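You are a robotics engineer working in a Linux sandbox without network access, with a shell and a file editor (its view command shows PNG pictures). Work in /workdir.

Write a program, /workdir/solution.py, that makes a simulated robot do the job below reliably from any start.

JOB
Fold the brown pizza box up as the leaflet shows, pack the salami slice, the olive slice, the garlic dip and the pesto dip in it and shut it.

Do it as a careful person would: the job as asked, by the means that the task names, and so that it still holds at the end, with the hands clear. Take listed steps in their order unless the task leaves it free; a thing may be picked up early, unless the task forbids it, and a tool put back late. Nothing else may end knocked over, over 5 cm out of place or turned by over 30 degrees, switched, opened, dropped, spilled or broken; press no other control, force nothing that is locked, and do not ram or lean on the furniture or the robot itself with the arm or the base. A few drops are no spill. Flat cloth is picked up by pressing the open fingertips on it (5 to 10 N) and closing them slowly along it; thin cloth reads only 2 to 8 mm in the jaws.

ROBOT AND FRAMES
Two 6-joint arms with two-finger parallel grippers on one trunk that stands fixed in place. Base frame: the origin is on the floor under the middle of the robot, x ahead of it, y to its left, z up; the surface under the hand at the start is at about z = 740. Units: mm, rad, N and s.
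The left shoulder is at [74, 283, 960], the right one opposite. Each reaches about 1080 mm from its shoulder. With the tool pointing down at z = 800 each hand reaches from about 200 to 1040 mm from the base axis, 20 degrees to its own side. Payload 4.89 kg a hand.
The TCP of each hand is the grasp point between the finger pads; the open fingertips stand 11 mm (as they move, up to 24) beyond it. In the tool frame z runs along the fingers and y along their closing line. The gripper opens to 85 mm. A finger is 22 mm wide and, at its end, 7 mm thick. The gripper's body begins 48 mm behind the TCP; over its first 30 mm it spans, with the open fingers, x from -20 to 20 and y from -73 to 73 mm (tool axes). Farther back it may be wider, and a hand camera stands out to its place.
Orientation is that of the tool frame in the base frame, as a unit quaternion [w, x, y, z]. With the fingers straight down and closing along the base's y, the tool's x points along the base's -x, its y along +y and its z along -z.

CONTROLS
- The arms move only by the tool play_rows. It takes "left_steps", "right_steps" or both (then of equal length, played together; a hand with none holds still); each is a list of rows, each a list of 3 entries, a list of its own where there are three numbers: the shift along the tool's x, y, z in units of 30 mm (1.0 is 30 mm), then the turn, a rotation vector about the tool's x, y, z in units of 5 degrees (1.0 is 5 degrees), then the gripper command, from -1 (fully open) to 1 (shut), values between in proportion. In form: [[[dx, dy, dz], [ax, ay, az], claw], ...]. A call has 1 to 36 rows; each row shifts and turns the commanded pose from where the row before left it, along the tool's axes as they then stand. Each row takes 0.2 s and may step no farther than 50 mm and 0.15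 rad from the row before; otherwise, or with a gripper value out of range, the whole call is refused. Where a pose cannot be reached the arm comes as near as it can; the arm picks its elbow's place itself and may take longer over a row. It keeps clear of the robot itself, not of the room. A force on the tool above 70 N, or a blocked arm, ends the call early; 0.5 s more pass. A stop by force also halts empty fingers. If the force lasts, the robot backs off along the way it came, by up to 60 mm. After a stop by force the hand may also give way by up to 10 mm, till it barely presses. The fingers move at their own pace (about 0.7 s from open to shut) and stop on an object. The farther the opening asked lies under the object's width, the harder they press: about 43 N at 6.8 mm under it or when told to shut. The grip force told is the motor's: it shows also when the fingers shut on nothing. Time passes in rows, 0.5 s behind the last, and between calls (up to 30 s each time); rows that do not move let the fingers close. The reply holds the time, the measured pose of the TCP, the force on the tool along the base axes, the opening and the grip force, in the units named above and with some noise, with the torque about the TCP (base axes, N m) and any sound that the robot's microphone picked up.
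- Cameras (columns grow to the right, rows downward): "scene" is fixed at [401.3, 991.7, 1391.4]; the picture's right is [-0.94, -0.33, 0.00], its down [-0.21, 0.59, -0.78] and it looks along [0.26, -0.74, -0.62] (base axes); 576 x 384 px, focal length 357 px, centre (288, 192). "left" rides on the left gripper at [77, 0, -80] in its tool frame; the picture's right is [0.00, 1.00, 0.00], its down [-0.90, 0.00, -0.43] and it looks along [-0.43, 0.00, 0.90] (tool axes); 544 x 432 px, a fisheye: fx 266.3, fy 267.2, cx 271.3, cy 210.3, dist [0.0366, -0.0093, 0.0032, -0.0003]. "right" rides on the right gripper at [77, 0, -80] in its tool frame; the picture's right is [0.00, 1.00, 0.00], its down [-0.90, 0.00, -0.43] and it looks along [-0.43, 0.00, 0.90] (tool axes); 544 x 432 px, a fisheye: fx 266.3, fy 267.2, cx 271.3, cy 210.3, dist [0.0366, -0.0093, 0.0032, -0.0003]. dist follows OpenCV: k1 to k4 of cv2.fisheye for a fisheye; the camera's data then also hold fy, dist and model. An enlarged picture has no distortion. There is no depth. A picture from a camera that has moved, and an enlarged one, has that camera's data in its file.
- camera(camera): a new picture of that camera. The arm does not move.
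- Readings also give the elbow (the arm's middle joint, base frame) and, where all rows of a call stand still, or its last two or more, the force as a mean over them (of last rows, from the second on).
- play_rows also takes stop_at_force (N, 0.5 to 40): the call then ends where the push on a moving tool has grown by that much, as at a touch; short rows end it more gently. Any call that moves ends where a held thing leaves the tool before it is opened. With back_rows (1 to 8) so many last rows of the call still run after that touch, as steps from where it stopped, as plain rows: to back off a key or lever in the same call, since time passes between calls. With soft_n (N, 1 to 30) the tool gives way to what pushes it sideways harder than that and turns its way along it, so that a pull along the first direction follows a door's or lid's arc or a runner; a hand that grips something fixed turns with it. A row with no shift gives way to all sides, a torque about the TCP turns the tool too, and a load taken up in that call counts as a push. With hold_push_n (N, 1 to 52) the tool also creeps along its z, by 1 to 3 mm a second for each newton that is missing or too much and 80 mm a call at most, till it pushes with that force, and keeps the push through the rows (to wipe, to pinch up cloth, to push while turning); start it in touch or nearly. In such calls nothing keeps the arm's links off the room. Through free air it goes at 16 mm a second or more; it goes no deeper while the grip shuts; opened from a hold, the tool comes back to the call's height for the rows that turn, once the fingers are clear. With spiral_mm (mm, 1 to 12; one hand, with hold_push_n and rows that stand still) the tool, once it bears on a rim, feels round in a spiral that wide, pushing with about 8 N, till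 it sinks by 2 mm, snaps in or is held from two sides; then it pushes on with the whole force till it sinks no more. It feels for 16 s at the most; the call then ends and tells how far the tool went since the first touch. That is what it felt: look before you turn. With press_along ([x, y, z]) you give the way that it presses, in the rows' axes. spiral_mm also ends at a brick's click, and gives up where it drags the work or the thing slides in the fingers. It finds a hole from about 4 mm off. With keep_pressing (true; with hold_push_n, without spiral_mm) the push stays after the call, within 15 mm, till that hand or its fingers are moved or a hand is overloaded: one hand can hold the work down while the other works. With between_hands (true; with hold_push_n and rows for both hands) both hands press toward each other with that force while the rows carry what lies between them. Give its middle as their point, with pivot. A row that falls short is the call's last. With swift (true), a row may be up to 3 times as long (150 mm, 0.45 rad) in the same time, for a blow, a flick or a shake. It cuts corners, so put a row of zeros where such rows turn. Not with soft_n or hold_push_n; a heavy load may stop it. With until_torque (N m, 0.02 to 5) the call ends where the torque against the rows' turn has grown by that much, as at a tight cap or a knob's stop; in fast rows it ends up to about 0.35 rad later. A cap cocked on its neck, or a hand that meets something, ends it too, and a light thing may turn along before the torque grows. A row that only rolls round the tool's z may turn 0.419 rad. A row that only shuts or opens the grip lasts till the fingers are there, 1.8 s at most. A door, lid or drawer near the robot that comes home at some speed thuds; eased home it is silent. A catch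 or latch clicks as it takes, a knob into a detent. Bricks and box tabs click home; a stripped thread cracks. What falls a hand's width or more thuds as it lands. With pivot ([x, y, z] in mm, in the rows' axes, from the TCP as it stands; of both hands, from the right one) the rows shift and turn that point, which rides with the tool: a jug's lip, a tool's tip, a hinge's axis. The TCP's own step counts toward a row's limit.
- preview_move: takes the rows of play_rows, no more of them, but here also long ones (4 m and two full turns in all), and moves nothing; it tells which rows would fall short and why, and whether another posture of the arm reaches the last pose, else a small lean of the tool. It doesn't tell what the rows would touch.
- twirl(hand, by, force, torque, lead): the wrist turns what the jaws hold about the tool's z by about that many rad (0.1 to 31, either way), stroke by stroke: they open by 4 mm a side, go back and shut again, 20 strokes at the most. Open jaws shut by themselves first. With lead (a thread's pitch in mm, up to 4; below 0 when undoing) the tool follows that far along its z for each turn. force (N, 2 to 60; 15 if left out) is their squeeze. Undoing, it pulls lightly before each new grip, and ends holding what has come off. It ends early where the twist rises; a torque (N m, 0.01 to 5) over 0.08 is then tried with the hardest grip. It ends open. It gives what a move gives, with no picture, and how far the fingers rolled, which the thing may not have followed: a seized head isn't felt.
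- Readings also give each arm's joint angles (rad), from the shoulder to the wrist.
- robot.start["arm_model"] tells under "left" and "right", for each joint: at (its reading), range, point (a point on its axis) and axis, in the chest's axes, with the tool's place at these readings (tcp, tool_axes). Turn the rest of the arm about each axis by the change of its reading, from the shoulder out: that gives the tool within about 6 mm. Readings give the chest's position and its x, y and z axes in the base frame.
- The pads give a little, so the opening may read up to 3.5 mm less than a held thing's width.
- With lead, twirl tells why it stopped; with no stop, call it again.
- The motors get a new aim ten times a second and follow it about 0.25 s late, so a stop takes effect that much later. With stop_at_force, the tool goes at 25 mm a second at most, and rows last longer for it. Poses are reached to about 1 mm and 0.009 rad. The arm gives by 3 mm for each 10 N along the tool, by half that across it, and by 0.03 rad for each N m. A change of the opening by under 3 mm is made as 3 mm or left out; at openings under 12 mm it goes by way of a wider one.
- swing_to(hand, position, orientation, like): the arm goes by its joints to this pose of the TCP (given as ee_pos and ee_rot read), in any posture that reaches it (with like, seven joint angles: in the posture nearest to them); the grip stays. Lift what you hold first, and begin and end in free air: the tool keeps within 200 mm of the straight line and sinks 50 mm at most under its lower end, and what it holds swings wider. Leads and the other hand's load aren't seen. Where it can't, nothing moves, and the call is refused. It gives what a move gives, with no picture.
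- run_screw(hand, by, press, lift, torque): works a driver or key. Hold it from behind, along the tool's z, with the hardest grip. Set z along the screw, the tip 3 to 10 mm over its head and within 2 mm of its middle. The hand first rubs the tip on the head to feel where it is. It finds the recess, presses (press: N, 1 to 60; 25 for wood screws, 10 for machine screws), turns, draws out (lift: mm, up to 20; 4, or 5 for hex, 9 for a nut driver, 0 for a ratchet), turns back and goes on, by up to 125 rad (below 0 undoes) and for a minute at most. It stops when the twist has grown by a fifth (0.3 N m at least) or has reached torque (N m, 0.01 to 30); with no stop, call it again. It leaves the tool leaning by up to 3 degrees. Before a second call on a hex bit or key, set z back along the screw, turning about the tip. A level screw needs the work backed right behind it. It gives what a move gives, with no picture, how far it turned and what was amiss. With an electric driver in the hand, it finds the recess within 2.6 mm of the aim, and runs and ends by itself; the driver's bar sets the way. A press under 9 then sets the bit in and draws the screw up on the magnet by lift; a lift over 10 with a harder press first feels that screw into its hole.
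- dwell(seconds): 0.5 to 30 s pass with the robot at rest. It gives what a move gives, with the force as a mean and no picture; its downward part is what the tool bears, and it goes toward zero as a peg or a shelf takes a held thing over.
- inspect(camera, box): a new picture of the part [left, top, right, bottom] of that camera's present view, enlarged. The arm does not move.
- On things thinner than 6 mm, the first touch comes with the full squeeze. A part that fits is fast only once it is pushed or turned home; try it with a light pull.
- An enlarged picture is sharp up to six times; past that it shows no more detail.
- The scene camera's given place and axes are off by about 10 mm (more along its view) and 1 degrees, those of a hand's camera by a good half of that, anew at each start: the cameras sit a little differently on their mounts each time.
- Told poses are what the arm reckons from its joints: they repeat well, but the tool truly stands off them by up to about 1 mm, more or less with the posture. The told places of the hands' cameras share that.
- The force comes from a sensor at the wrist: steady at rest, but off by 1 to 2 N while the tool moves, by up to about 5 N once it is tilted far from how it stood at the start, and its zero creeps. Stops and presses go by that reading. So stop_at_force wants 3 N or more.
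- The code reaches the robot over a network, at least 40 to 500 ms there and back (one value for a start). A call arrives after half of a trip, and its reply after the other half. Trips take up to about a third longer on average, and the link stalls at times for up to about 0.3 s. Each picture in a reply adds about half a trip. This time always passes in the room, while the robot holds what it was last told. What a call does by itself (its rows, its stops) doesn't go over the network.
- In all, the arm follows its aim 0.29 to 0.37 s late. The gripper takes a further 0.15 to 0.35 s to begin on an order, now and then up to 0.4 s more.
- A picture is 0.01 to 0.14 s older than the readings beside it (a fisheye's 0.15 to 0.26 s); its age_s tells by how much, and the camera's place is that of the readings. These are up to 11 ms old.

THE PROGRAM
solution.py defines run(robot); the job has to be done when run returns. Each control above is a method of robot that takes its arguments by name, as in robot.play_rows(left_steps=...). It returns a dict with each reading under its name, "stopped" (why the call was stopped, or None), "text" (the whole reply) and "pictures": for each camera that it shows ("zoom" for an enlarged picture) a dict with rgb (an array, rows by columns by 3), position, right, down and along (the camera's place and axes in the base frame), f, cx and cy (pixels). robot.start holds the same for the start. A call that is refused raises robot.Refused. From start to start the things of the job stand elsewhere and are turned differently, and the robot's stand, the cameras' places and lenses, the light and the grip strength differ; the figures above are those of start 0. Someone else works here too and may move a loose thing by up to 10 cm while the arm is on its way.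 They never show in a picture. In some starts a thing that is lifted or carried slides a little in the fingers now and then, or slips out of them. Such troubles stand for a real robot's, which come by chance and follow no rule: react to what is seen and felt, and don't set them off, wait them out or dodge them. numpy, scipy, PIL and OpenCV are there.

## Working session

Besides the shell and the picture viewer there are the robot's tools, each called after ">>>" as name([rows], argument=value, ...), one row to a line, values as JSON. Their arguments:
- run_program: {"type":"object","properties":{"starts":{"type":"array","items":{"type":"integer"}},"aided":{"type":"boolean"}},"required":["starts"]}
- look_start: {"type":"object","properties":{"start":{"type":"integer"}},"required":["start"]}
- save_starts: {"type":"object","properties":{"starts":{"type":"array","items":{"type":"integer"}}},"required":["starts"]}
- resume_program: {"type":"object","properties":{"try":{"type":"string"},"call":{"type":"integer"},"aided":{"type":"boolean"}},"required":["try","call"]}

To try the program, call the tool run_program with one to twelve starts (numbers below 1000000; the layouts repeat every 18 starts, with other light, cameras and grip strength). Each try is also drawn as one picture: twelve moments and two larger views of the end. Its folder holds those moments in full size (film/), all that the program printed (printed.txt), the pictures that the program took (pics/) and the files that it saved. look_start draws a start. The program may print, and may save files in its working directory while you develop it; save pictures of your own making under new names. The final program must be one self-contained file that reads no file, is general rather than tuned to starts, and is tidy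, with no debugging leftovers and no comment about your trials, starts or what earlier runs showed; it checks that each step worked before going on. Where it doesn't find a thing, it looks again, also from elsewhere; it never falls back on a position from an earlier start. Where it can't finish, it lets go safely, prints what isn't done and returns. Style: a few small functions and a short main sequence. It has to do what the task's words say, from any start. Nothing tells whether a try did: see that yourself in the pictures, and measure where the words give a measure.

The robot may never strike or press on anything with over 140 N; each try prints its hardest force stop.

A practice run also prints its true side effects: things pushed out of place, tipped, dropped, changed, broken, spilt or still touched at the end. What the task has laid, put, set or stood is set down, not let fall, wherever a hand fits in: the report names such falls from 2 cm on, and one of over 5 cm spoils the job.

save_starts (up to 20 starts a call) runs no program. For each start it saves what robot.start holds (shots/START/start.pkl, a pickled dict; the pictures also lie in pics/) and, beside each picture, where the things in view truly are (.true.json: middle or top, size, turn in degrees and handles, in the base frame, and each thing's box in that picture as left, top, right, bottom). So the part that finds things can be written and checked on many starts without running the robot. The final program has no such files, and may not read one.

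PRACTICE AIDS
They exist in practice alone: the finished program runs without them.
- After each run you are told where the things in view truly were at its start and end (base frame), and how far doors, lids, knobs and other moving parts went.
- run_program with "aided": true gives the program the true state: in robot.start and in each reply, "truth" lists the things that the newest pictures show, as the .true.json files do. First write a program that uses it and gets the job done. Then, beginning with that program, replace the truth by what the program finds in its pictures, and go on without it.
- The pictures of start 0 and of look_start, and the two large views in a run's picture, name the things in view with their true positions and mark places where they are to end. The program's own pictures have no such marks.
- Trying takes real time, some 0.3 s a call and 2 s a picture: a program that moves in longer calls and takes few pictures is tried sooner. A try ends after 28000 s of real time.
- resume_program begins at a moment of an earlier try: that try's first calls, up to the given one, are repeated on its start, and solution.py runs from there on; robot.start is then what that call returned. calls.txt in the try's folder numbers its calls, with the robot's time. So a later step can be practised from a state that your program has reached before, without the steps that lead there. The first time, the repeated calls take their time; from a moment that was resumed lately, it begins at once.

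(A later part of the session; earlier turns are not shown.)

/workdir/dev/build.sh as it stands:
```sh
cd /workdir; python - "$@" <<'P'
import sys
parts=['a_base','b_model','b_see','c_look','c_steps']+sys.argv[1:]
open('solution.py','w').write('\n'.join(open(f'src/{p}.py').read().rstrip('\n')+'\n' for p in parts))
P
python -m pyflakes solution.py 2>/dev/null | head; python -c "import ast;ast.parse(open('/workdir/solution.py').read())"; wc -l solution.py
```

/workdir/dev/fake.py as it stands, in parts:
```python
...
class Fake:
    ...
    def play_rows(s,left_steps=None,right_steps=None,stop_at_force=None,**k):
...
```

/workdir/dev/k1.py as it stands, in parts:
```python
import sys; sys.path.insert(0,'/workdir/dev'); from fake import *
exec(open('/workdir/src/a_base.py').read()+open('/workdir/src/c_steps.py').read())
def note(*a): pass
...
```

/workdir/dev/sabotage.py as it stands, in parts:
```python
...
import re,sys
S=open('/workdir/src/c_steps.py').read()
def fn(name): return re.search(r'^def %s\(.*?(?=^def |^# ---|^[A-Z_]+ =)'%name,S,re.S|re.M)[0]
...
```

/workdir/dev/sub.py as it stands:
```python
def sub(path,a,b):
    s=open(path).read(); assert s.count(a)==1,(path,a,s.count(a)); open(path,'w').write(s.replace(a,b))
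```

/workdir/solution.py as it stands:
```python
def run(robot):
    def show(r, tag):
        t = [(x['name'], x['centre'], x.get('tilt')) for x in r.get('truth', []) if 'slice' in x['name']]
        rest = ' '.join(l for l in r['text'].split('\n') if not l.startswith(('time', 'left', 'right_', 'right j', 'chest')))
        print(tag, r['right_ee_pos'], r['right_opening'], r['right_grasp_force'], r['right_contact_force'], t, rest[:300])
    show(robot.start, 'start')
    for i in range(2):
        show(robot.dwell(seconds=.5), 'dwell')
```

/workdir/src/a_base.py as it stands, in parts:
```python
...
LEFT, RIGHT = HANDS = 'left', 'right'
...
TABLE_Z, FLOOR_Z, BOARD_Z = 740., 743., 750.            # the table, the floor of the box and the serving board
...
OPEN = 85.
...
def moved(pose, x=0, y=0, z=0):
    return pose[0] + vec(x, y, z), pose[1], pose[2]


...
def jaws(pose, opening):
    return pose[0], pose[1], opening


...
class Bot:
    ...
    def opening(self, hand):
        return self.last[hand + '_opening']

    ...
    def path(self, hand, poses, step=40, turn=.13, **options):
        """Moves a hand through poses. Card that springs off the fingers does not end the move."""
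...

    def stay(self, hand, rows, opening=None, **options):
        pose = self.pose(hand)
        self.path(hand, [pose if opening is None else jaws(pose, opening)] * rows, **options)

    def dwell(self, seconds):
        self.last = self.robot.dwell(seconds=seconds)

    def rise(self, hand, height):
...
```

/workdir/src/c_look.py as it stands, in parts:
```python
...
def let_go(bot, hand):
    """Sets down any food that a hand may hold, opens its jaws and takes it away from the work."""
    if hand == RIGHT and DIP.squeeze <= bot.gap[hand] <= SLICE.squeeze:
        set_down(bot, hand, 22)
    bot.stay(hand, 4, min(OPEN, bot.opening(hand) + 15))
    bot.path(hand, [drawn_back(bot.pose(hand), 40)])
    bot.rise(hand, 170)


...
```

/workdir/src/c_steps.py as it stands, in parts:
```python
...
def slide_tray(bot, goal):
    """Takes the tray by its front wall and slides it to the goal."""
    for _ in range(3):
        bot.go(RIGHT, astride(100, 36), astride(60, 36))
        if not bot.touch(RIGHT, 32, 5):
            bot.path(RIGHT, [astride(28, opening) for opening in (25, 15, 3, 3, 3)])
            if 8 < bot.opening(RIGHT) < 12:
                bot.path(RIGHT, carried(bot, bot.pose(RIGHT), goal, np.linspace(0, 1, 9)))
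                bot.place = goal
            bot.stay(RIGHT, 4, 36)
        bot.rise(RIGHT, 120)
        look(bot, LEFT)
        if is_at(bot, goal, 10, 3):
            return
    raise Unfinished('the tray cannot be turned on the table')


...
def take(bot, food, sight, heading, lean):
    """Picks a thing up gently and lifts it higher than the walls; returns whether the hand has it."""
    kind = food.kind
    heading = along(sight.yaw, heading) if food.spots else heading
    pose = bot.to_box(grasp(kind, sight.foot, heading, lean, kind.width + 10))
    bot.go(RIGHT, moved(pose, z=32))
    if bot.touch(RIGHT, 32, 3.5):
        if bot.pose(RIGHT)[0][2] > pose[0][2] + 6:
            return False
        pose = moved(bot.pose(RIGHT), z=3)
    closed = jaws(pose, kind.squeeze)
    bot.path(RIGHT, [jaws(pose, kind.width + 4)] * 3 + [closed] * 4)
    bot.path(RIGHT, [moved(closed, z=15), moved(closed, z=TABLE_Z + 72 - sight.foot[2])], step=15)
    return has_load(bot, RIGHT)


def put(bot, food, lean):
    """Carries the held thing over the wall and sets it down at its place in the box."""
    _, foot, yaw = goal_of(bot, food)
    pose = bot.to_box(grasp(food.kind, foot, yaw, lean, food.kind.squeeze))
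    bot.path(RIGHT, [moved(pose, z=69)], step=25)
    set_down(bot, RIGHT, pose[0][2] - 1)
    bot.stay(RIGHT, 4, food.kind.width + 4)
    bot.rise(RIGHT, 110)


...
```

>>> resume_program(try="069_start125", call=218, aided=true)

```text
start 125: the program ran to its end; ended at 643 s after 2 calls; force stops 0; side effects: none; picture: runs/071_start125/film.png
truly, at the start (base frame, mm): brown pizza box middle [636.0, 145.0, 741.0], turned -10.0 degrees; salami slice middle [616.0, -226.0, 760.0], turned -75.0 degrees; brown pizza box inside top [636.0, 147.0, 743.0], turned -10.0 degrees; olive slice middle [696.0, -205.0, 760.0], turned -75.0 degrees; garlic dip middle [767.0, -150.0, 763.0], turned -75.0 degrees; pesto dip middle [823.0, -207.0, 763.0], turned -75.0 degrees; pump piston middle [698.0, -430.0, 754.0], turned -90.0 degrees; soap valve middle [598.0, -405.0, 752.0], turned -90.0 degrees; brown pizza box left side middle [521.0, 166.0, 741.0], turned to 0.0 degrees (shut 90.0, open 0.0); pump spring middle [628.0, -475.0, 753.0], turned -90.0 degrees; brown pizza box left back ear middle [543.0, 285.0, 741.0], turned to 0.0 degrees (shut 90.0, open 0.0); brown pizza box back wall middle [658.0, 265.0, 741.0], turned to -0.0 degrees (shut 90.0, open 0.0); serving board middle [713.0, -201.0, 745.0], turned -75.0 degrees; bristle head middle [528.0, -475.0, 759.0], turned -90.0 degrees; brown pizza box right side middle [751.0, 124.0, 741.0], turned to 0.0 degrees (shut 90.0, open 0.0); brown pizza box left front ear middle [499.0, 46.0, 741.0], turned to -0.0 degrees (shut 90.0, open 0.0)
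truly, at the end (base frame, mm): brown pizza box middle [659.0, 171.0, 741.0], turned 15.0 degrees; salami slice middle [645.0, 135.0, 753.0], turned -165.0 degrees; brown pizza box inside top [659.0, 173.0, 743.0], turned 15.0 degrees; olive slice middle [695.0, -205.0, 760.0], turned -75.0 degrees; garlic dip middle [767.0, -150.0, 763.0], turned -75.0 degrees; pesto dip middle [823.0, -207.0, 763.0], turned -75.0 degrees; serving board middle [713.0, -201.0, 745.0], turned -75.0 degrees; brown pizza box lid flap middle [590.0, 435.0, 907.0], turned to 65.6 degrees (shut 90.0, open 0.0); soap valve middle [598.0, -405.0, 752.0], turned -90.0 degrees; pump piston middle [698.0, -430.0, 754.0], turned -90.0 degrees; brown pizza box right lid wing middle [692.0, 384.0, 847.0], turned to 92.8 degrees (shut 90.0, open 0.0); brown pizza box lid middle [606.0, 372.0, 830.0], turned to 2.6 degrees (shut 90.0, open 0.0); brown pizza box left lid wing middle [526.0, 340.0, 847.0], turned to 92.7 degrees (shut 90.0, open 0.0); pump spring middle [628.0, -475.0, 753.0], turned -90.0 degrees; brown pizza box left front ear middle [623.0, 65.0, 766.0], turned to 89.6 degrees (shut 90.0, open 0.0); brown pizza box front wall middle [684.0, 77.0, 767.0], turned to 89.4 degrees (shut 90.0, open 0.0)
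truly, parts that move: brown pizza box left side turns from 90 (shut) to 0 (open) degrees: 0 at the start, 0 to 139.9 on the way, 90.7 at the end; brown pizza box left back ear turns from 90 (shut) to 0 (open) degrees: 0 at the start, -11.1 to 144.8 on the way, 86.8 at the end; brown pizza box back wall turns from 90 (shut) to 0 (open) degrees: -0 at the start, -0 to 87.2 on the way, 36.8 at the end; brown pizza box right side turns from 90 (shut) to 0 (open) degrees: 0 at the start, 0 to 137.6 on the way, 90.5 at the end; brown pizza box left front ear turns from 90 (shut) to 0 (open) degrees: -0 at the start, -11.1 to 142.7 on the way, 89.6 at the end; brown pizza box right back ear turns from 90 (shut) to 0 (open) degrees: 0 at the start, -6.3 to 144.3 on the way, 86.6 at the end; brown pizza box lid turns from 90 (shut) to 0 (open) degrees: 0 at the start, -0.5 to 14.6 on the way, 2.6 at the end; brown pizza box left lid wing turns from 90 (shut) to 0 (open) degrees: 0 at the start, 0 to 155.1 on the way, 92.7 at the end
start [695.7, -209.0, 802.7] 47.2 0.2 [-0.5, -1.5, -1.1] [('salami slice', [645.0, 135.0, 753.0], 0), ('olive slice', [695.0, -205.0, 760.0], 0)] stopped in row 3 (right hand): the held thing left the tool; the commanded pose is now the measured one
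dwell [695.8, -209.2, 802.6] 47.2 0.1 [-0.6, -1.1, -1.1] [('salami slice', [645.0, 135.0, 753.0], 0), ('olive slice', [695.0, -205.0, 760.0], 0)] 
dwell [695.8, -209.2, 802.6] 47.2 0.1 [-0.5, -1.3, -1.4] [('salami slice', [645.0, 135.0, 753.0], 0), ('olive slice', [695.0, -205.0, 760.0], 0)]
```

>>> resume_program(try="069_start125", call=217, aided=true)

```text
start 125: the program ran to its end; ended at 642 s after 2 calls; force stops 0; side effects: pz olive is still touched; picture: runs/072_start125/film.png
truly, at the start (base frame, mm): brown pizza box middle [636.0, 145.0, 741.0], turned -10.0 degrees; salami slice middle [616.0, -226.0, 760.0], turned -75.0 degrees; brown pizza box inside top [636.0, 147.0, 743.0], turned -10.0 degrees; olive slice middle [696.0, -205.0, 760.0], turned -75.0 degrees; garlic dip middle [767.0, -150.0, 763.0], turned -75.0 degrees; pesto dip middle [823.0, -207.0, 763.0], turned -75.0 degrees; pump piston middle [698.0, -430.0, 754.0], turned -90.0 degrees; soap valve middle [598.0, -405.0, 752.0], turned -90.0 degrees; brown pizza box left side middle [521.0, 166.0, 741.0], turned to 0.0 degrees (shut 90.0, open 0.0); pump spring middle [628.0, -475.0, 753.0], turned -90.0 degrees; brown pizza box left back ear middle [543.0, 285.0, 741.0], turned to 0.0 degrees (shut 90.0, open 0.0); brown pizza box back wall middle [658.0, 265.0, 741.0], turned to -0.0 degrees (shut 90.0, open 0.0); serving board middle [713.0, -201.0, 745.0], turned -75.0 degrees; bristle head middle [528.0, -475.0, 759.0], turned -90.0 degrees; brown pizza box right side middle [751.0, 124.0, 741.0], turned to 0.0 degrees (shut 90.0, open 0.0); brown pizza box left front ear middle [499.0, 46.0, 741.0], turned to -0.0 degrees (shut 90.0, open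 0.0)
truly, at the end (base frame, mm): brown pizza box middle [659.0, 171.0, 741.0], turned 15.0 degrees; salami slice middle [645.0, 135.0, 753.0], turned -165.0 degrees; brown pizza box inside top [659.0, 173.0, 743.0], turned 15.0 degrees; olive slice middle [695.0, -204.0, 760.0], turned -75.0 degrees; garlic dip middle [767.0, -150.0, 763.0], turned -75.0 degrees; pesto dip middle [823.0, -207.0, 763.0], turned -75.0 degrees; serving board middle [713.0, -201.0, 745.0], turned -75.0 degrees; brown pizza box lid flap middle [590.0, 435.0, 907.0], turned to 65.6 degrees (shut 90.0, open 0.0); soap valve middle [598.0, -405.0, 752.0], turned -90.0 degrees; pump piston middle [698.0, -430.0, 754.0], turned -90.0 degrees; brown pizza box right lid wing middle [692.0, 384.0, 847.0], turned to 92.8 degrees (shut 90.0, open 0.0); brown pizza box lid middle [606.0, 372.0, 830.0], turned to 2.6 degrees (shut 90.0, open 0.0); brown pizza box left lid wing middle [526.0, 340.0, 847.0], turned to 92.7 degrees (shut 90.0, open 0.0); pump spring middle [628.0, -475.0, 753.0], turned -90.0 degrees; brown pizza box left front ear middle [623.0, 65.0, 766.0], turned to 89.6 degrees (shut 90.0, open 0.0); brown pizza box front wall middle [684.0, 77.0, 767.0], turned to 89.4 degrees (shut 90.0, open 0.0)
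truly, parts that move: brown pizza box left side turns from 90 (shut) to 0 (open) degrees: 0 at the start, 0 to 139.9 on the way, 90.7 at the end; brown pizza box left back ear turns from 90 (shut) to 0 (open) degrees: 0 at the start, -11.1 to 144.8 on the way, 86.8 at the end; brown pizza box back wall turns from 90 (shut) to 0 (open) degrees: -0 at the start, -0 to 87.2 on the way, 36.8 at the end; brown pizza box right side turns from 90 (shut) to 0 (open) degrees: 0 at the start, 0 to 137.6 on the way, 90.5 at the end; brown pizza box left front ear turns from 90 (shut) to 0 (open) degrees: -0 at the start, -11.1 to 142.7 on the way, 89.6 at the end; brown pizza box right back ear turns from 90 (shut) to 0 (open) degrees: 0 at the start, -6.3 to 144.3 on the way, 86.6 at the end; brown pizza box lid turns from 90 (shut) to 0 (open) degrees: 0 at the start, -0.5 to 14.6 on the way, 2.6 at the end; brown pizza box left lid wing turns from 90 (shut) to 0 (open) degrees: 0 at the start, 0 to 155.1 on the way, 92.7 at the end
start [696.4, -209.5, 776.0] 40.8 9.2 [-0.6, -1.9, 0.6] [('salami slice', [645.0, 135.0, 753.0], 0), ('olive slice', [695.0, -205.0, 760.0], 0)] 
dwell [696.0, -208.7, 775.0] 47.7 1.2 [0.1, -1.1, -0.8] [('salami slice', [645.0, 135.0, 753.0], 0), ('olive slice', [695.0, -205.0, 760.0], 0)] 
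dwell [696.2, -208.9, 775.4] 40.3 8.6 [0.1, -1.7, 0.5] [('salami slice', [645.0, 135.0, 753.0], 0), ('olive slice', [695.0, -204.0, 760.0], 0)]
```

```bash
cd /workdir && bash dev/build.sh >/dev/null; python - <<'P'
import glob,re
for f in sorted(glob.glob('runs/05[4-9]_*/log.txt')+glob.glob('runs/06[0-7]_*/log.txt')):
    food=None; out=[]
    for l in open(f):
        w=l.split()
        if len(w)>3 and w[1]=='FOOD': 
            m=re.search(r'(salami|olive|garlic|pesto)',l); 
            if m and 'astray' not in l and ' pack ' not in l: food=m[1][0]
        if len(w)>2 and w[1] in('take','put'):
            m=re.search(r'op (\S+) (\S+)',l); op,g=float(m[1]),float(m[2])
            if food in 'so' and op<50.5: out.append(f"{food}{w[1][0]}{op:.1f}/{g:.1f}"+('!' if 'held thing' in l else ''))
    if out: print(f[5:17],' '.join(out)[:190])
P
```

```text
054_start19/ st43.7/2.0! st43.1/1.6 st43.1/1.5 sp43.1/0.8 ot44.0/1.9! ot43.7/1.2 ot43.7/0.9 op43.7/1.1 op43.7/1.2 op43.7/1.5
054_start22/ st44.3/2.3 st44.3/2.6 sp44.3/3.1 sp44.3/1.8 sp44.3/2.1 ot44.3/3.2 ot44.1/2.5 op44.1/2.0 op44.1/2.0 op44.1/2.9
054_start24/ st44.1/3.2 st44.1/2.6 sp44.1/2.7 sp44.1/3.1 sp43.7/2.7 ot44.1/3.3 ot44.1/2.5 op44.1/2.7 op44.1/2.9 op44.1/2.1
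054_start26/ st44.0/3.5 st44.0/2.2 sp44.0/2.9 sp44.0/2.6 sp44.0/2.8 ot42.9/3.6 ot42.9/3.6 op42.9/3.9 op42.9/4.0 op42.9/4.0
054_start30/ st44.4/3.1 st44.4/2.0 sp44.4/2.3 sp44.4/2.4 sp44.4/2.6 ot44.4/2.8! ot44.1/2.0 ot43.5/0.9 op43.5/1.7 op43.5/0.9 op43.5/1.0
054_start33/ ot42.4/4.0 ot42.4/4.3 op42.4/3.6 op42.4/3.6 op42.4/4.2 st44.0/3.4 st44.0/2.3 sp44.0/2.9 sp44.0/2.3 sp44.0/2.5
055_start20/ st46.1/1.8 st46.1/1.7 sp46.1/1.4 sp46.1/1.5 ot46.1/1.5 ot46.1/1.8 op46.1/1.7 op46.1/1.1
055_start21/ st45.5/2.2 st45.2/2.6 sp45.2/1.7 sp45.2/1.5 ot45.5/2.3 ot45.5/1.8 op45.5/1.8 op45.5/1.7
055_start23/ st46.4/0.9! st46.4/1.4 st46.4/1.7 sp46.4/1.0 sp46.4/1.1 ot46.4/1.8 ot46.0/0.8 op46.0/1.5 op46.4/1.5
055_start25/ st45.9/2.1 st45.9/1.6 sp45.9/1.3 sp45.9/1.5 ot45.9/1.6 ot45.9/1.7 op45.9/1.2 op45.9/1.5
055_start27/ st45.1/1.7 st45.1/2.1 sp45.1/1.6 sp44.9/1.9 ot46.0/1.9 ot46.0/1.2 op46.0/1.1 op46.0/1.6
055_start29/ st46.1/2.0 st46.1/1.4 sp46.1/1.5 sp46.1/1.4 ot46.1/2.1 ot46.1/1.1 op46.1/0.9 op46.1/1.2
055_start31/ st44.5/2.7 st44.5/1.7 sp44.5/2.5 sp44.5/2.2 ot44.0/3.5 ot43.5/2.5 op43.5/2.9 op43.5/2.9
055_start32/ st46.1/1.9 st46.1/1.5 sp46.1/1.8 sp46.1/2.2 ot46.1/1.3 ot46.1/1.8 op46.1/1.9 op46.1/1.6
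055_start34/ st44.8/2.7 st44.8/1.8 sp44.8/1.4 sp44.8/2.0 ot46.0/1.6 ot46.0/1.6 op46.0/1.8! op46.0/1.1 op46.0/1.2
055_start36/ st46.0/2.0 st46.0/1.4 sp46.0/1.2 sp46.0/1.2 ot46.0/1.9 ot46.0/1.5 op46.0/1.8 op46.0/1.7
055_start46/ st46.7/0.3! st46.7/0.8! st46.4/0.7 st46.4/1.4 sp46.4/1.1 sp46.4/0.4 ot46.1/1.3 ot46.1/1.2 op46.1/1.3 op46.1/2.3
055_start53/ st44.8/2.4 st44.8/2.0 sp44.8/2.1 sp44.8/1.9 ot46.0/2.1 ot46.0/1.2 op45.6/1.8 op45.6/1.9
064_start37/ st45.6/1.6 st45.6/1.8 sp45.6/2.2 sp45.6/1.7 ot47.6/0.1! ot44.0/1.9 ot44.0/2.6 op44.0/2.3 op44.0/2.4
064_start39/ st46.8/1.6! st46.4/0.5 st46.4/1.1 sp46.4/1.0 sp46.4/1.6 ot46.4/1.0 ot46.4/1.5 op46.4/2.0 op46.4/1.2
065_start37/ st46.3/1.0 st46.3/1.0 sp46.3/0.9 sp46.3/1.7 ot46.8/0.8! ot46.3/0.7 ot46.3/0.5 op46.3/1.0 op46.3/0.9
065_start39/ st46.8/1.0 st46.4/0.6 sp46.4/1.3 sp46.4/1.7 ot46.4/1.4 ot46.4/0.7 op46.4/0.5 op46.4/0.8
066_start44/ st44.8/3.1 st44.8/2.7 sp44.8/2.4 sp44.8/2.6 ot45.2/1.5 ot45.2/2.1 op45.2/1.8 op45.2/1.6
066_start54/ st44.8/1.9 st44.8/2.4 sp44.8/2.1 sp44.8/2.1 ot44.8/2.3 ot44.8/2.2 op44.8/1.9 op44.8/1.7
067_start44/ st46.4/1.9 st46.4/0.9 sp46.4/1.5 sp46.4/1.9 ot45.5/1.8 ot45.5/2.0 op45.5/1.0 op45.5/1.7
067_start48/ st46.8/1.7 st45.6/0.1! st45.6/0.2 st46.8/1.0 st46.8/1.5 sp46.8/1.2 sp46.8/1.1 ot46.8/1.0 ot46.5/1.2 op46.5/0.6 op46.8/1.1
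067_start51/ ot47.2/1.0 ot46.8/1.5! ot46.3/0.7 op46.3/0.9 op46.8/1.5 op46.8/0.8 st46.8/1.2 st46.8/0.4 sp46.8/0.9 sp46.8/1.3
```

```bash
cd /workdir; cat > solution.py <<'P'
def run(robot):
    def rows(gaps):
        return robot.play_rows(right_steps=[[[0,0,0],[0,0,0],1-2*g/85] for g in gaps])
    def f(r): return f"{r['right_opening']:.1f}/{r['right_grasp_force']:.1f}"
    print('start', f(robot.start))
    for name, calls in [('A',[[54]*3+[46]*4]),('A',[[54]*3+[46]*4]),('B',[[54]*3,[46]*4]),('C',[[54]*3+[50]*4,[46]*4]),('D',[[46]*4]),('E',[[58,56,54,52,50,48,46,46,46,46]]),('F',[[54]*3+[45]*4]),('G',[[54]*3+[47]*4]),('H',[[46]])]:
        out=[f(rows(c)) for c in calls]
        out+=['|']+[f(robot.dwell(seconds=.5)) for _ in range(7)]
        out+=['| open',f(rows([60]*5))]
        print(name,*out)
P
```

```text
(no output)
```

>>> resume_program(try="069_start125", call=216, aided=false)

```text
start 125: the program ran to its end; ended at 752 s after 83 calls; force stops 0; side effects: none; picture: runs/073_start125/film.png
truly, at the start (base frame, mm): brown pizza box middle [636.0, 145.0, 741.0], turned -10.0 degrees; salami slice middle [616.0, -226.0, 760.0], turned -75.0 degrees; brown pizza box inside top [636.0, 147.0, 743.0], turned -10.0 degrees; olive slice middle [696.0, -205.0, 760.0], turned -75.0 degrees; garlic dip middle [767.0, -150.0, 763.0], turned -75.0 degrees; pesto dip middle [823.0, -207.0, 763.0], turned -75.0 degrees; pump piston middle [698.0, -430.0, 754.0], turned -90.0 degrees; soap valve middle [598.0, -405.0, 752.0], turned -90.0 degrees; brown pizza box left side middle [521.0, 166.0, 741.0], turned to 0.0 degrees (shut 90.0, open 0.0); pump spring middle [628.0, -475.0, 753.0], turned -90.0 degrees; brown pizza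 box left back ear middle [543.0, 285.0, 741.0], turned to 0.0 degrees (shut 90.0, open 0.0); brown pizza box back wall middle [658.0, 265.0, 741.0], turned to -0.0 degrees (shut 90.0, open 0.0); serving board middle [713.0, -201.0, 745.0], turned -75.0 degrees; bristle head middle [528.0, -475.0, 759.0], turned -90.0 degrees; brown pizza box right side middle [751.0, 124.0, 741.0], turned to 0.0 degrees (shut 90.0, open 0.0); brown pizza box left front ear middle [499.0, 46.0, 741.0], turned to -0.0 degrees (shut 90.0, open 0.0)
truly, at the end (base frame, mm): brown pizza box middle [659.0, 171.0, 741.0], turned 15.0 degrees; salami slice middle [645.0, 135.0, 753.0], turned -165.0 degrees; brown pizza box inside top [659.0, 173.0, 743.0], turned 15.0 degrees; olive slice middle [695.0, -204.0, 760.0], turned -75.0 degrees; garlic dip middle [767.0, -150.0, 763.0], turned -75.0 degrees; pesto dip middle [823.0, -207.0, 763.0], turned -75.0 degrees; serving board middle [713.0, -201.0, 745.0], turned -75.0 degrees; brown pizza box lid flap middle [590.0, 435.0, 907.0], turned to 65.6 degrees (shut 90.0, open 0.0); soap valve middle [598.0, -405.0, 752.0], turned -90.0 degrees; pump piston middle [698.0, -430.0, 754.0], turned -90.0 degrees; brown pizza box right lid wing middle [692.0, 384.0, 847.0], turned to 92.8 degrees (shut 90.0, open 0.0); brown pizza box lid middle [606.0, 372.0, 830.0], turned to 2.6 degrees (shut 90.0, open 0.0); brown pizza box left lid wing middle [526.0, 340.0, 847.0], turned to 92.7 degrees (shut 90.0, open 0.0); pump spring middle [628.0, -475.0, 753.0], turned -90.0 degrees; brown pizza box left front ear middle [623.0, 65.0, 766.0], turned to 89.6 degrees (shut 90.0, open 0.0); brown pizza box front wall middle [684.0, 77.0, 767.0], turned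 to 89.4 degrees (shut 90.0, open 0.0)
truly, parts that move: brown pizza box left side turns from 90 (shut) to 0 (open) degrees: 0 at the start, 0 to 139.9 on the way, 90.7 at the end; brown pizza box left back ear turns from 90 (shut) to 0 (open) degrees: 0 at the start, -11.1 to 144.8 on the way, 86.8 at the end; brown pizza box back wall turns from 90 (shut) to 0 (open) degrees: -0 at the start, -0 to 87.2 on the way, 36.8 at the end; brown pizza box right side turns from 90 (shut) to 0 (open) degrees: 0 at the start, 0 to 137.6 on the way, 90.5 at the end; brown pizza box left front ear turns from 90 (shut) to 0 (open) degrees: -0 at the start, -11.1 to 142.7 on the way, 89.6 at the end; brown pizza box right back ear turns from 90 (shut) to 0 (open) degrees: 0 at the start, -6.3 to 144.3 on the way, 86.6 at the end; brown pizza box lid turns from 90 (shut) to 0 (open) degrees: 0 at the start, -0.5 to 14.6 on the way, 2.6 at the end; brown pizza box left lid wing turns from 90 (shut) to 0 (open) degrees: 0 at the start, 0 to 155.1 on the way, 92.7 at the end
start 61.6/0.2
A 40.8/8.2 | 47.7/1.1 40.3/8.9 46.4/0.9 46.4/0.6 46.4/1.5 46.4/1.6 46.4/1.0 | open 60.5/0.0
A 46.4/0.9 | 46.4/0.9 46.4/1.3 46.4/1.4 46.4/1.2 46.4/1.0 46.4/1.7 46.4/1.3 | open 60.5/0.1
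B 54.4/0.0 46.7/1.1 | 46.7/1.7 46.7/1.2 46.7/1.1 46.7/1.1 46.7/1.3 46.7/1.5 46.7/1.5 | open 60.8/0.1
C 50.4/0.0 46.7/1.5 | 46.7/1.1 46.7/1.4 46.7/1.5 46.7/1.2 46.7/1.1 46.7/0.6 46.7/1.4 | open 60.8/0.0
D 46.4/1.3 | 46.4/1.5 46.4/1.7 46.4/1.2 46.4/1.3 46.4/1.6 46.4/1.7 46.4/1.8 | open 60.5/0.0
E 46.7/1.1 | 46.7/1.0 46.7/1.0 46.7/0.9 46.7/1.7 46.7/1.3 46.7/1.2 46.7/1.1 | open 60.0/0.1
F 45.6/1.5 | 45.6/1.6 45.6/1.6 45.6/1.6 45.6/1.7 45.6/1.7 45.6/1.3 45.6/1.3 | open 60.8/0.1
G 48.0/0.0 | 50.4/0.0 47.2/0.7 47.2/0.7 47.2/1.4 47.2/1.9 47.2/1.5 47.2/1.0 | open 60.5/0.0
H 46.7/1.5 | 46.7/1.4 46.7/1.4 46.7/1.1 46.7/1.5 46.7/1.4 46.7/1.6 46.7/1.6 | open 60.0/0.0
```

```bash
cd /workdir && cat > solution.py <<'P'
def run(robot):
    def rows(gaps):
        return robot.play_rows(right_steps=[[[0,0,0],[0,0,0],1-2*g/85] for g in gaps])
    S={'A':[[54]*3+[46]*4],'B':[[54]*3,[46]*4],'D':[[46]*4],'H':[[46]],'L':[[54]*7+[46]*7]}
    res={k:[] for k in S}
    for i in range(45):
        for name, calls in S.items():
            o0=rows([60]*6)['right_opening']
            o1=robot.dwell(seconds=1)['right_opening']
            for c in calls: r=rows(c)
            res[name].append((o0,o1,r['right_opening'],robot.dwell(seconds=.5)['right_opening']))
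    for k,v in res.items():
        odd=[x for x in v if abs(x[2]-x[3])>.5 or abs(x[2]-46.3)>1]
        print(k,len(odd),odd[:9],'ends',sorted({round(x[3],1) for x in v}))
    print('open odd',[x[:2] for v in res.values() for x in v if abs(x[0]-x[1])>.5][:12])
P
```

```text
(no output)
```

>>> resume_program(try="069_start125", call=216, aided=false)

```text
start 125: the program ran to its end; ended at 2444 s after 945 calls; force stops 0; side effects: pz olive is still touched; picture: runs/074_start125/film.png
truly, at the start (base frame, mm): brown pizza box middle [636.0, 145.0, 741.0], turned -10.0 degrees; salami slice middle [616.0, -226.0, 760.0], turned -75.0 degrees; brown pizza box inside top [636.0, 147.0, 743.0], turned -10.0 degrees; olive slice middle [696.0, -205.0, 760.0], turned -75.0 degrees; garlic dip middle [767.0, -150.0, 763.0], turned -75.0 degrees; pesto dip middle [823.0, -207.0, 763.0], turned -75.0 degrees; pump piston middle [698.0, -430.0, 754.0], turned -90.0 degrees; soap valve middle [598.0, -405.0, 752.0], turned -90.0 degrees; brown pizza box left side middle [521.0, 166.0, 741.0], turned to 0.0 degrees (shut 90.0, open 0.0); pump spring middle [628.0, -475.0, 753.0], turned -90.0 degrees; brown pizza box left back ear middle [543.0, 285.0, 741.0], turned to 0.0 degrees (shut 90.0, open 0.0); brown pizza box back wall middle [658.0, 265.0, 741.0], turned to -0.0 degrees (shut 90.0, open 0.0); serving board middle [713.0, -201.0, 745.0], turned -75.0 degrees; bristle head middle [528.0, -475.0, 759.0], turned -90.0 degrees; brown pizza box right side middle [751.0, 124.0, 741.0], turned to 0.0 degrees (shut 90.0, open 0.0); brown pizza box left front ear middle [499.0, 46.0, 741.0], turned to -0.0 degrees (shut 90.0, open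 0.0)
truly, at the end (base frame, mm): brown pizza box middle [659.0, 171.0, 741.0], turned 15.0 degrees; salami slice middle [645.0, 135.0, 753.0], turned -165.0 degrees; brown pizza box inside top [659.0, 173.0, 743.0], turned 15.0 degrees; olive slice middle [685.0, -169.0, 761.0], turned -75.0 degrees; garlic dip middle [767.0, -150.0, 763.0], turned -75.0 degrees; pesto dip middle [823.0, -207.0, 763.0], turned -75.0 degrees; serving board middle [713.0, -200.0, 745.0], turned -75.0 degrees; brown pizza box lid flap middle [590.0, 435.0, 907.0], turned to 65.6 degrees (shut 90.0, open 0.0); pump piston middle [698.0, -430.0, 754.0], turned -90.0 degrees; soap valve middle [598.0, -405.0, 752.0], turned -90.0 degrees; brown pizza box right lid wing middle [692.0, 384.0, 847.0], turned to 92.8 degrees (shut 90.0, open 0.0); brown pizza box lid middle [606.0, 372.0, 830.0], turned to 2.6 degrees (shut 90.0, open 0.0); brown pizza box left lid wing middle [526.0, 340.0, 847.0], turned to 92.7 degrees (shut 90.0, open 0.0); pump spring middle [628.0, -475.0, 753.0], turned -90.0 degrees; brown pizza box front wall middle [684.0, 77.0, 767.0], turned to 89.4 degrees (shut 90.0, open 0.0); brown pizza box wall top middle [683.0, 81.0, 792.0], turned to 87.2 degrees (shut 90.0, open 0.0)
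truly, parts that move: brown pizza box left side turns from 90 (shut) to 0 (open) degrees: 0 at the start, 0 to 0 on the way, 0 at the end; brown pizza box left back ear turns from 90 (shut) to 0 (open) degrees: 0 at the start, 0 to 0 on the way, 0 at the end; brown pizza box back wall turns from 90 (shut) to 0 (open) degrees: -0 at the start, -0 to -0 on the way, -0 at the end; brown pizza box right side turns from 90 (shut) to 0 (open) degrees: 0 at the start, 0 to 0 on the way, 0 at the end; brown pizza box left front ear turns from 90 (shut) to 0 (open) degrees: -0 at the start, -0 to -0 on the way, -0 at the end; brown pizza box lid flap turns from 90 (shut) to 0 (open) degrees: 65.6 at the start, 65.6 to 65.6 on the way, 65.6 at the end; brown pizza box right lid wing turns from 90 (shut) to 0 (open) degrees: 92.8 at the start, 92.8 to 92.8 on the way, 92.8 at the end; brown pizza box lid turns from 90 (shut) to 0 (open) degrees: 2.6 at the start, 2.6 to 2.6 on the way, 2.6 at the end
A 4 [(60.8, 60.8, 47.2, 46.4), (60.8, 60.8, 47.7, 48.0), (60.5, 60.5, 47.7, 46.7), (60.8, 60.8, 47.2, 48.3)] ends [46.4, 46.7, 48.0, 48.3]
B 6 [(60.5, 60.5, 55.2, 46.7), (60.5, 60.5, 56.0, 46.7), (60.5, 60.5, 46.4, 47.2), (60.5, 60.5, 48.8, 46.7), (60.5, 60.5, 48.8, 46.4), (60.5, 60.5, 49.6, 46.4)] ends [46.4, 46.7, 47.2]
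D 3 [(60.5, 60.5, 41.6, 46.7), (60.5, 60.5, 47.7, 46.4), (60.5, 60.5, 49.3, 46.7)] ends [46.4, 46.7]
H 2 [(60.5, 60.5, 41.9, 46.4), (60.5, 60.5, 46.7, 51.2)] ends [46.4, 46.7, 51.2]
L 6 [(60.5, 60.5, 55.7, 46.7), (60.5, 60.5, 46.1, 46.7), (60.8, 60.8, 47.7, 46.7), (60.5, 60.5, 49.6, 46.4), (60.5, 60.5, 48.0, 46.4), (60.5, 60.5, 47.2, 46.4)] ends [46.4, 46.7]
open odd []
```

```bash
cd /workdir; cat > solution.py <<'P'
def run(robot):
    def rows(gaps):
        return robot.play_rows(right_steps=[[[0,0,0],[0,0,0],1-2*g/85] for g in gaps])
    def close(g,seen):
        o=rows([g])['right_opening']; seen.append(o)
        for _ in range(6):
            b=o; o=robot.dwell(seconds=.5)['right_opening']; seen.append(o)
            if abs(o-b)<.5: return o
        return o
    S={'two':[50,46],'one':[46]}
    res={k:[] for k in S}
    for i in range(130):
        for name, gs in S.items():
            rows([58]*3); seen=[]
            for g in gs: o=close(g,seen)
            res[name].append((seen,o,robot.dwell(seconds=1.5)['right_opening']))
    for k,v in res.items():
        print(k,'lowest',sorted(min(x[0]) for x in v)[:10])
        print(k,'bad ends',[x for x in v if abs(x[1]-x[2])>.5 or abs(x[1]-46.3)>.8][:8])
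        print(k,'over',[x[0] for x in v if min(x[0])<45][:6])
P
```

```text
(no output)
```

>>> resume_program(try="069_start125", call=216, aided=false)

```text
start 125: the program ran to its end; ended at 2745 s after 1376 calls; force stops 0; side effects: none; picture: runs/075_start125/film.png
truly, at the start (base frame, mm): brown pizza box middle [636.0, 145.0, 741.0], turned -10.0 degrees; salami slice middle [616.0, -226.0, 760.0], turned -75.0 degrees; brown pizza box inside top [636.0, 147.0, 743.0], turned -10.0 degrees; olive slice middle [696.0, -205.0, 760.0], turned -75.0 degrees; garlic dip middle [767.0, -150.0, 763.0], turned -75.0 degrees; pesto dip middle [823.0, -207.0, 763.0], turned -75.0 degrees; pump piston middle [698.0, -430.0, 754.0], turned -90.0 degrees; soap valve middle [598.0, -405.0, 752.0], turned -90.0 degrees; brown pizza box left side middle [521.0, 166.0, 741.0], turned to 0.0 degrees (shut 90.0, open 0.0); pump spring middle [628.0, -475.0, 753.0], turned -90.0 degrees; brown pizza box left back ear middle [543.0, 285.0, 741.0], turned to 0.0 degrees (shut 90.0, open 0.0); brown pizza box back wall middle [658.0, 265.0, 741.0], turned to -0.0 degrees (shut 90.0, open 0.0); serving board middle [713.0, -201.0, 745.0], turned -75.0 degrees; bristle head middle [528.0, -475.0, 759.0], turned -90.0 degrees; brown pizza box right side middle [751.0, 124.0, 741.0], turned to 0.0 degrees (shut 90.0, open 0.0); brown pizza box left front ear middle [499.0, 46.0, 741.0], turned to -0.0 degrees (shut 90.0, open 0.0)
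truly, at the end (base frame, mm): brown pizza box middle [659.0, 171.0, 741.0], turned 15.0 degrees; salami slice middle [645.0, 135.0, 753.0], turned -165.0 degrees; brown pizza box inside top [659.0, 173.0, 743.0], turned 15.0 degrees; olive slice middle [682.0, -153.0, 760.0], turned -77.0 degrees; garlic dip middle [767.0, -149.0, 763.0], turned -75.0 degrees; pesto dip middle [824.0, -206.0, 763.0], turned -75.0 degrees; serving board middle [713.0, -199.0, 745.0], turned -75.0 degrees; brown pizza box lid flap middle [590.0, 435.0, 907.0], turned to 65.6 degrees (shut 90.0, open 0.0); soap valve middle [598.0, -405.0, 752.0], turned -90.0 degrees; brown pizza box right lid wing middle [692.0, 384.0, 847.0], turned to 92.8 degrees (shut 90.0, open 0.0); brown pizza box lid middle [606.0, 372.0, 830.0], turned to 2.6 degrees (shut 90.0, open 0.0); brown pizza box left lid wing middle [526.0, 340.0, 847.0], turned to 92.7 degrees (shut 90.0, open 0.0); pump spring middle [628.0, -475.0, 753.0], turned -90.0 degrees; brown pizza box front wall middle [684.0, 77.0, 767.0], turned to 89.4 degrees (shut 90.0, open 0.0); brown pizza box wall top middle [683.0, 81.0, 792.0], turned to 87.2 degrees (shut 90.0, open 0.0); brown pizza box inner wall middle [682.0, 84.0, 767.0], turned to 91.9 degrees (shut 90.0, open 0.0)
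truly, parts that move: brown pizza box left side turns from 90 (shut) to 0 (open) degrees: 0 at the start, 0 to 0 on the way, 0 at the end; brown pizza box left back ear turns from 90 (shut) to 0 (open) degrees: 0 at the start, 0 to 0 on the way, 0 at the end; brown pizza box back wall turns from 90 (shut) to 0 (open) degrees: -0 at the start, -0 to -0 on the way, -0 at the end; brown pizza box right side turns from 90 (shut) to 0 (open) degrees: 0 at the start, 0 to 0 on the way, 0 at the end; brown pizza box left front ear turns from 90 (shut) to 0 (open) degrees: -0 at the start, -0 to -0 on the way, -0 at the end; brown pizza box lid flap turns from 90 (shut) to 0 (open) degrees: 65.6 at the start, 65.6 to 65.6 on the way, 65.6 at the end; brown pizza box right lid wing turns from 90 (shut) to 0 (open) degrees: 92.8 at the start, 92.8 to 92.8 on the way, 92.8 at the end; brown pizza box lid turns from 90 (shut) to 0 (open) degrees: 2.6 at the start, 2.6 to 2.6 on the way, 2.6 at the end
two lowest [40.0, 40.8, 41.3, 41.9, 42.4, 42.9, 43.2, 44.0, 44.0, 44.5]
two bad ends []
two over [[50.4, 50.4, 44.0, 46.7, 46.7], [50.4, 50.4, 44.0, 46.4, 46.4], [50.4, 50.4, 40.8, 46.7, 46.7], [50.4, 50.4, 48.3, 44.0, 48.0, 41.3, 46.4, 46.4], [50.4, 50.4, 42.9, 46.4, 46.4], [50.4, 50.4, 42.4, 44.0, 46.7, 46.7]]
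one lowest [40.3, 42.4, 43.5, 44.8, 44.8, 45.6, 45.6, 45.6, 46.4, 46.4]
one bad ends []
one over [[44.8, 46.7, 46.7], [42.4, 46.4, 46.4], [40.3, 46.7, 46.7], [43.5, 47.2, 46.7, 46.7], [44.8, 46.7, 46.7]]
```

```bash
cd /workdir && cp -r src old/src_ctx9b && python - <<'P'
exec(open('dev/sub.py').read())
a='src/a_base.py'
sub(a,'''    def stay(self, hand, rows, opening=None, **options):
        pose = self.pose(hand)
        self.path(hand, [pose if opening is None else jaws(pose, opening)] * rows, **options)

    def dwell(self, seconds):
        self.last = self.robot.dwell(seconds=seconds)
''','''    def stay(self, hand, rows, **options):
        self.path(hand, [self.pose(hand)] * rows, **options)

    def dwell(self, seconds):
        self.last = self.robot.dwell(seconds=seconds)

    def set_jaws(self, hand, opening):
        """Opens or closes a hand's jaws and waits until they have come to rest."""
        self.path(hand, [jaws(self.pose(hand), opening)])
        for _ in range(8):
            before = self.opening(hand)
            self.dwell(.5)
            if abs(self.opening(hand) - before) < .5:
                return
''')
sub('src/c_look.py',"bot.stay(hand, 4, min(OPEN, bot.opening(hand) + 15))","bot.set_jaws(hand, min(OPEN, bot.opening(hand) + 15))")
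f='src/c_steps.py'
sub(f,"bot.stay(RIGHT, 4, 36)","bot.set_jaws(RIGHT, 36)")
sub(f,"bot.stay(RIGHT, 4, food.kind.width + 4)","bot.set_jaws(RIGHT, food.kind.width + 4)")
sub(f,'''    closed = jaws(pose, kind.squeeze)
    bot.path(RIGHT, [jaws(pose, kind.width + 4)] * 3 + [closed] * 4)
    bot.path(RIGHT, [moved(closed, z=15), moved(closed, z=TABLE_Z + 72 - sight.foot[2])], step=15)
''','''    bot.path(RIGHT, [pose])
    bot.set_jaws(RIGHT, kind.squeeze)
    bot.path(RIGHT, [moved(bot.pose(RIGHT), z=z) for z in (15, TABLE_Z + 72 - sight.foot[2])], step=15)
''')
P
grep -n "stay(" src/[abc]_*.py; bash dev/build.sh; awk 'length>120' solution.py | wc -l
```

```text
src/a_base.py:168:    def stay(self, hand, rows, **options):
src/c_look.py:72:            bot.stay(hand, 5, hold_push_n=45, keep_pressing=True, press_along=(axes.T @ vec(0, 0, -1)).tolist())
src/c_steps.py:110:        bot.stay(RIGHT, 10, hold_push_n=45)
1149 solution.py
0
```

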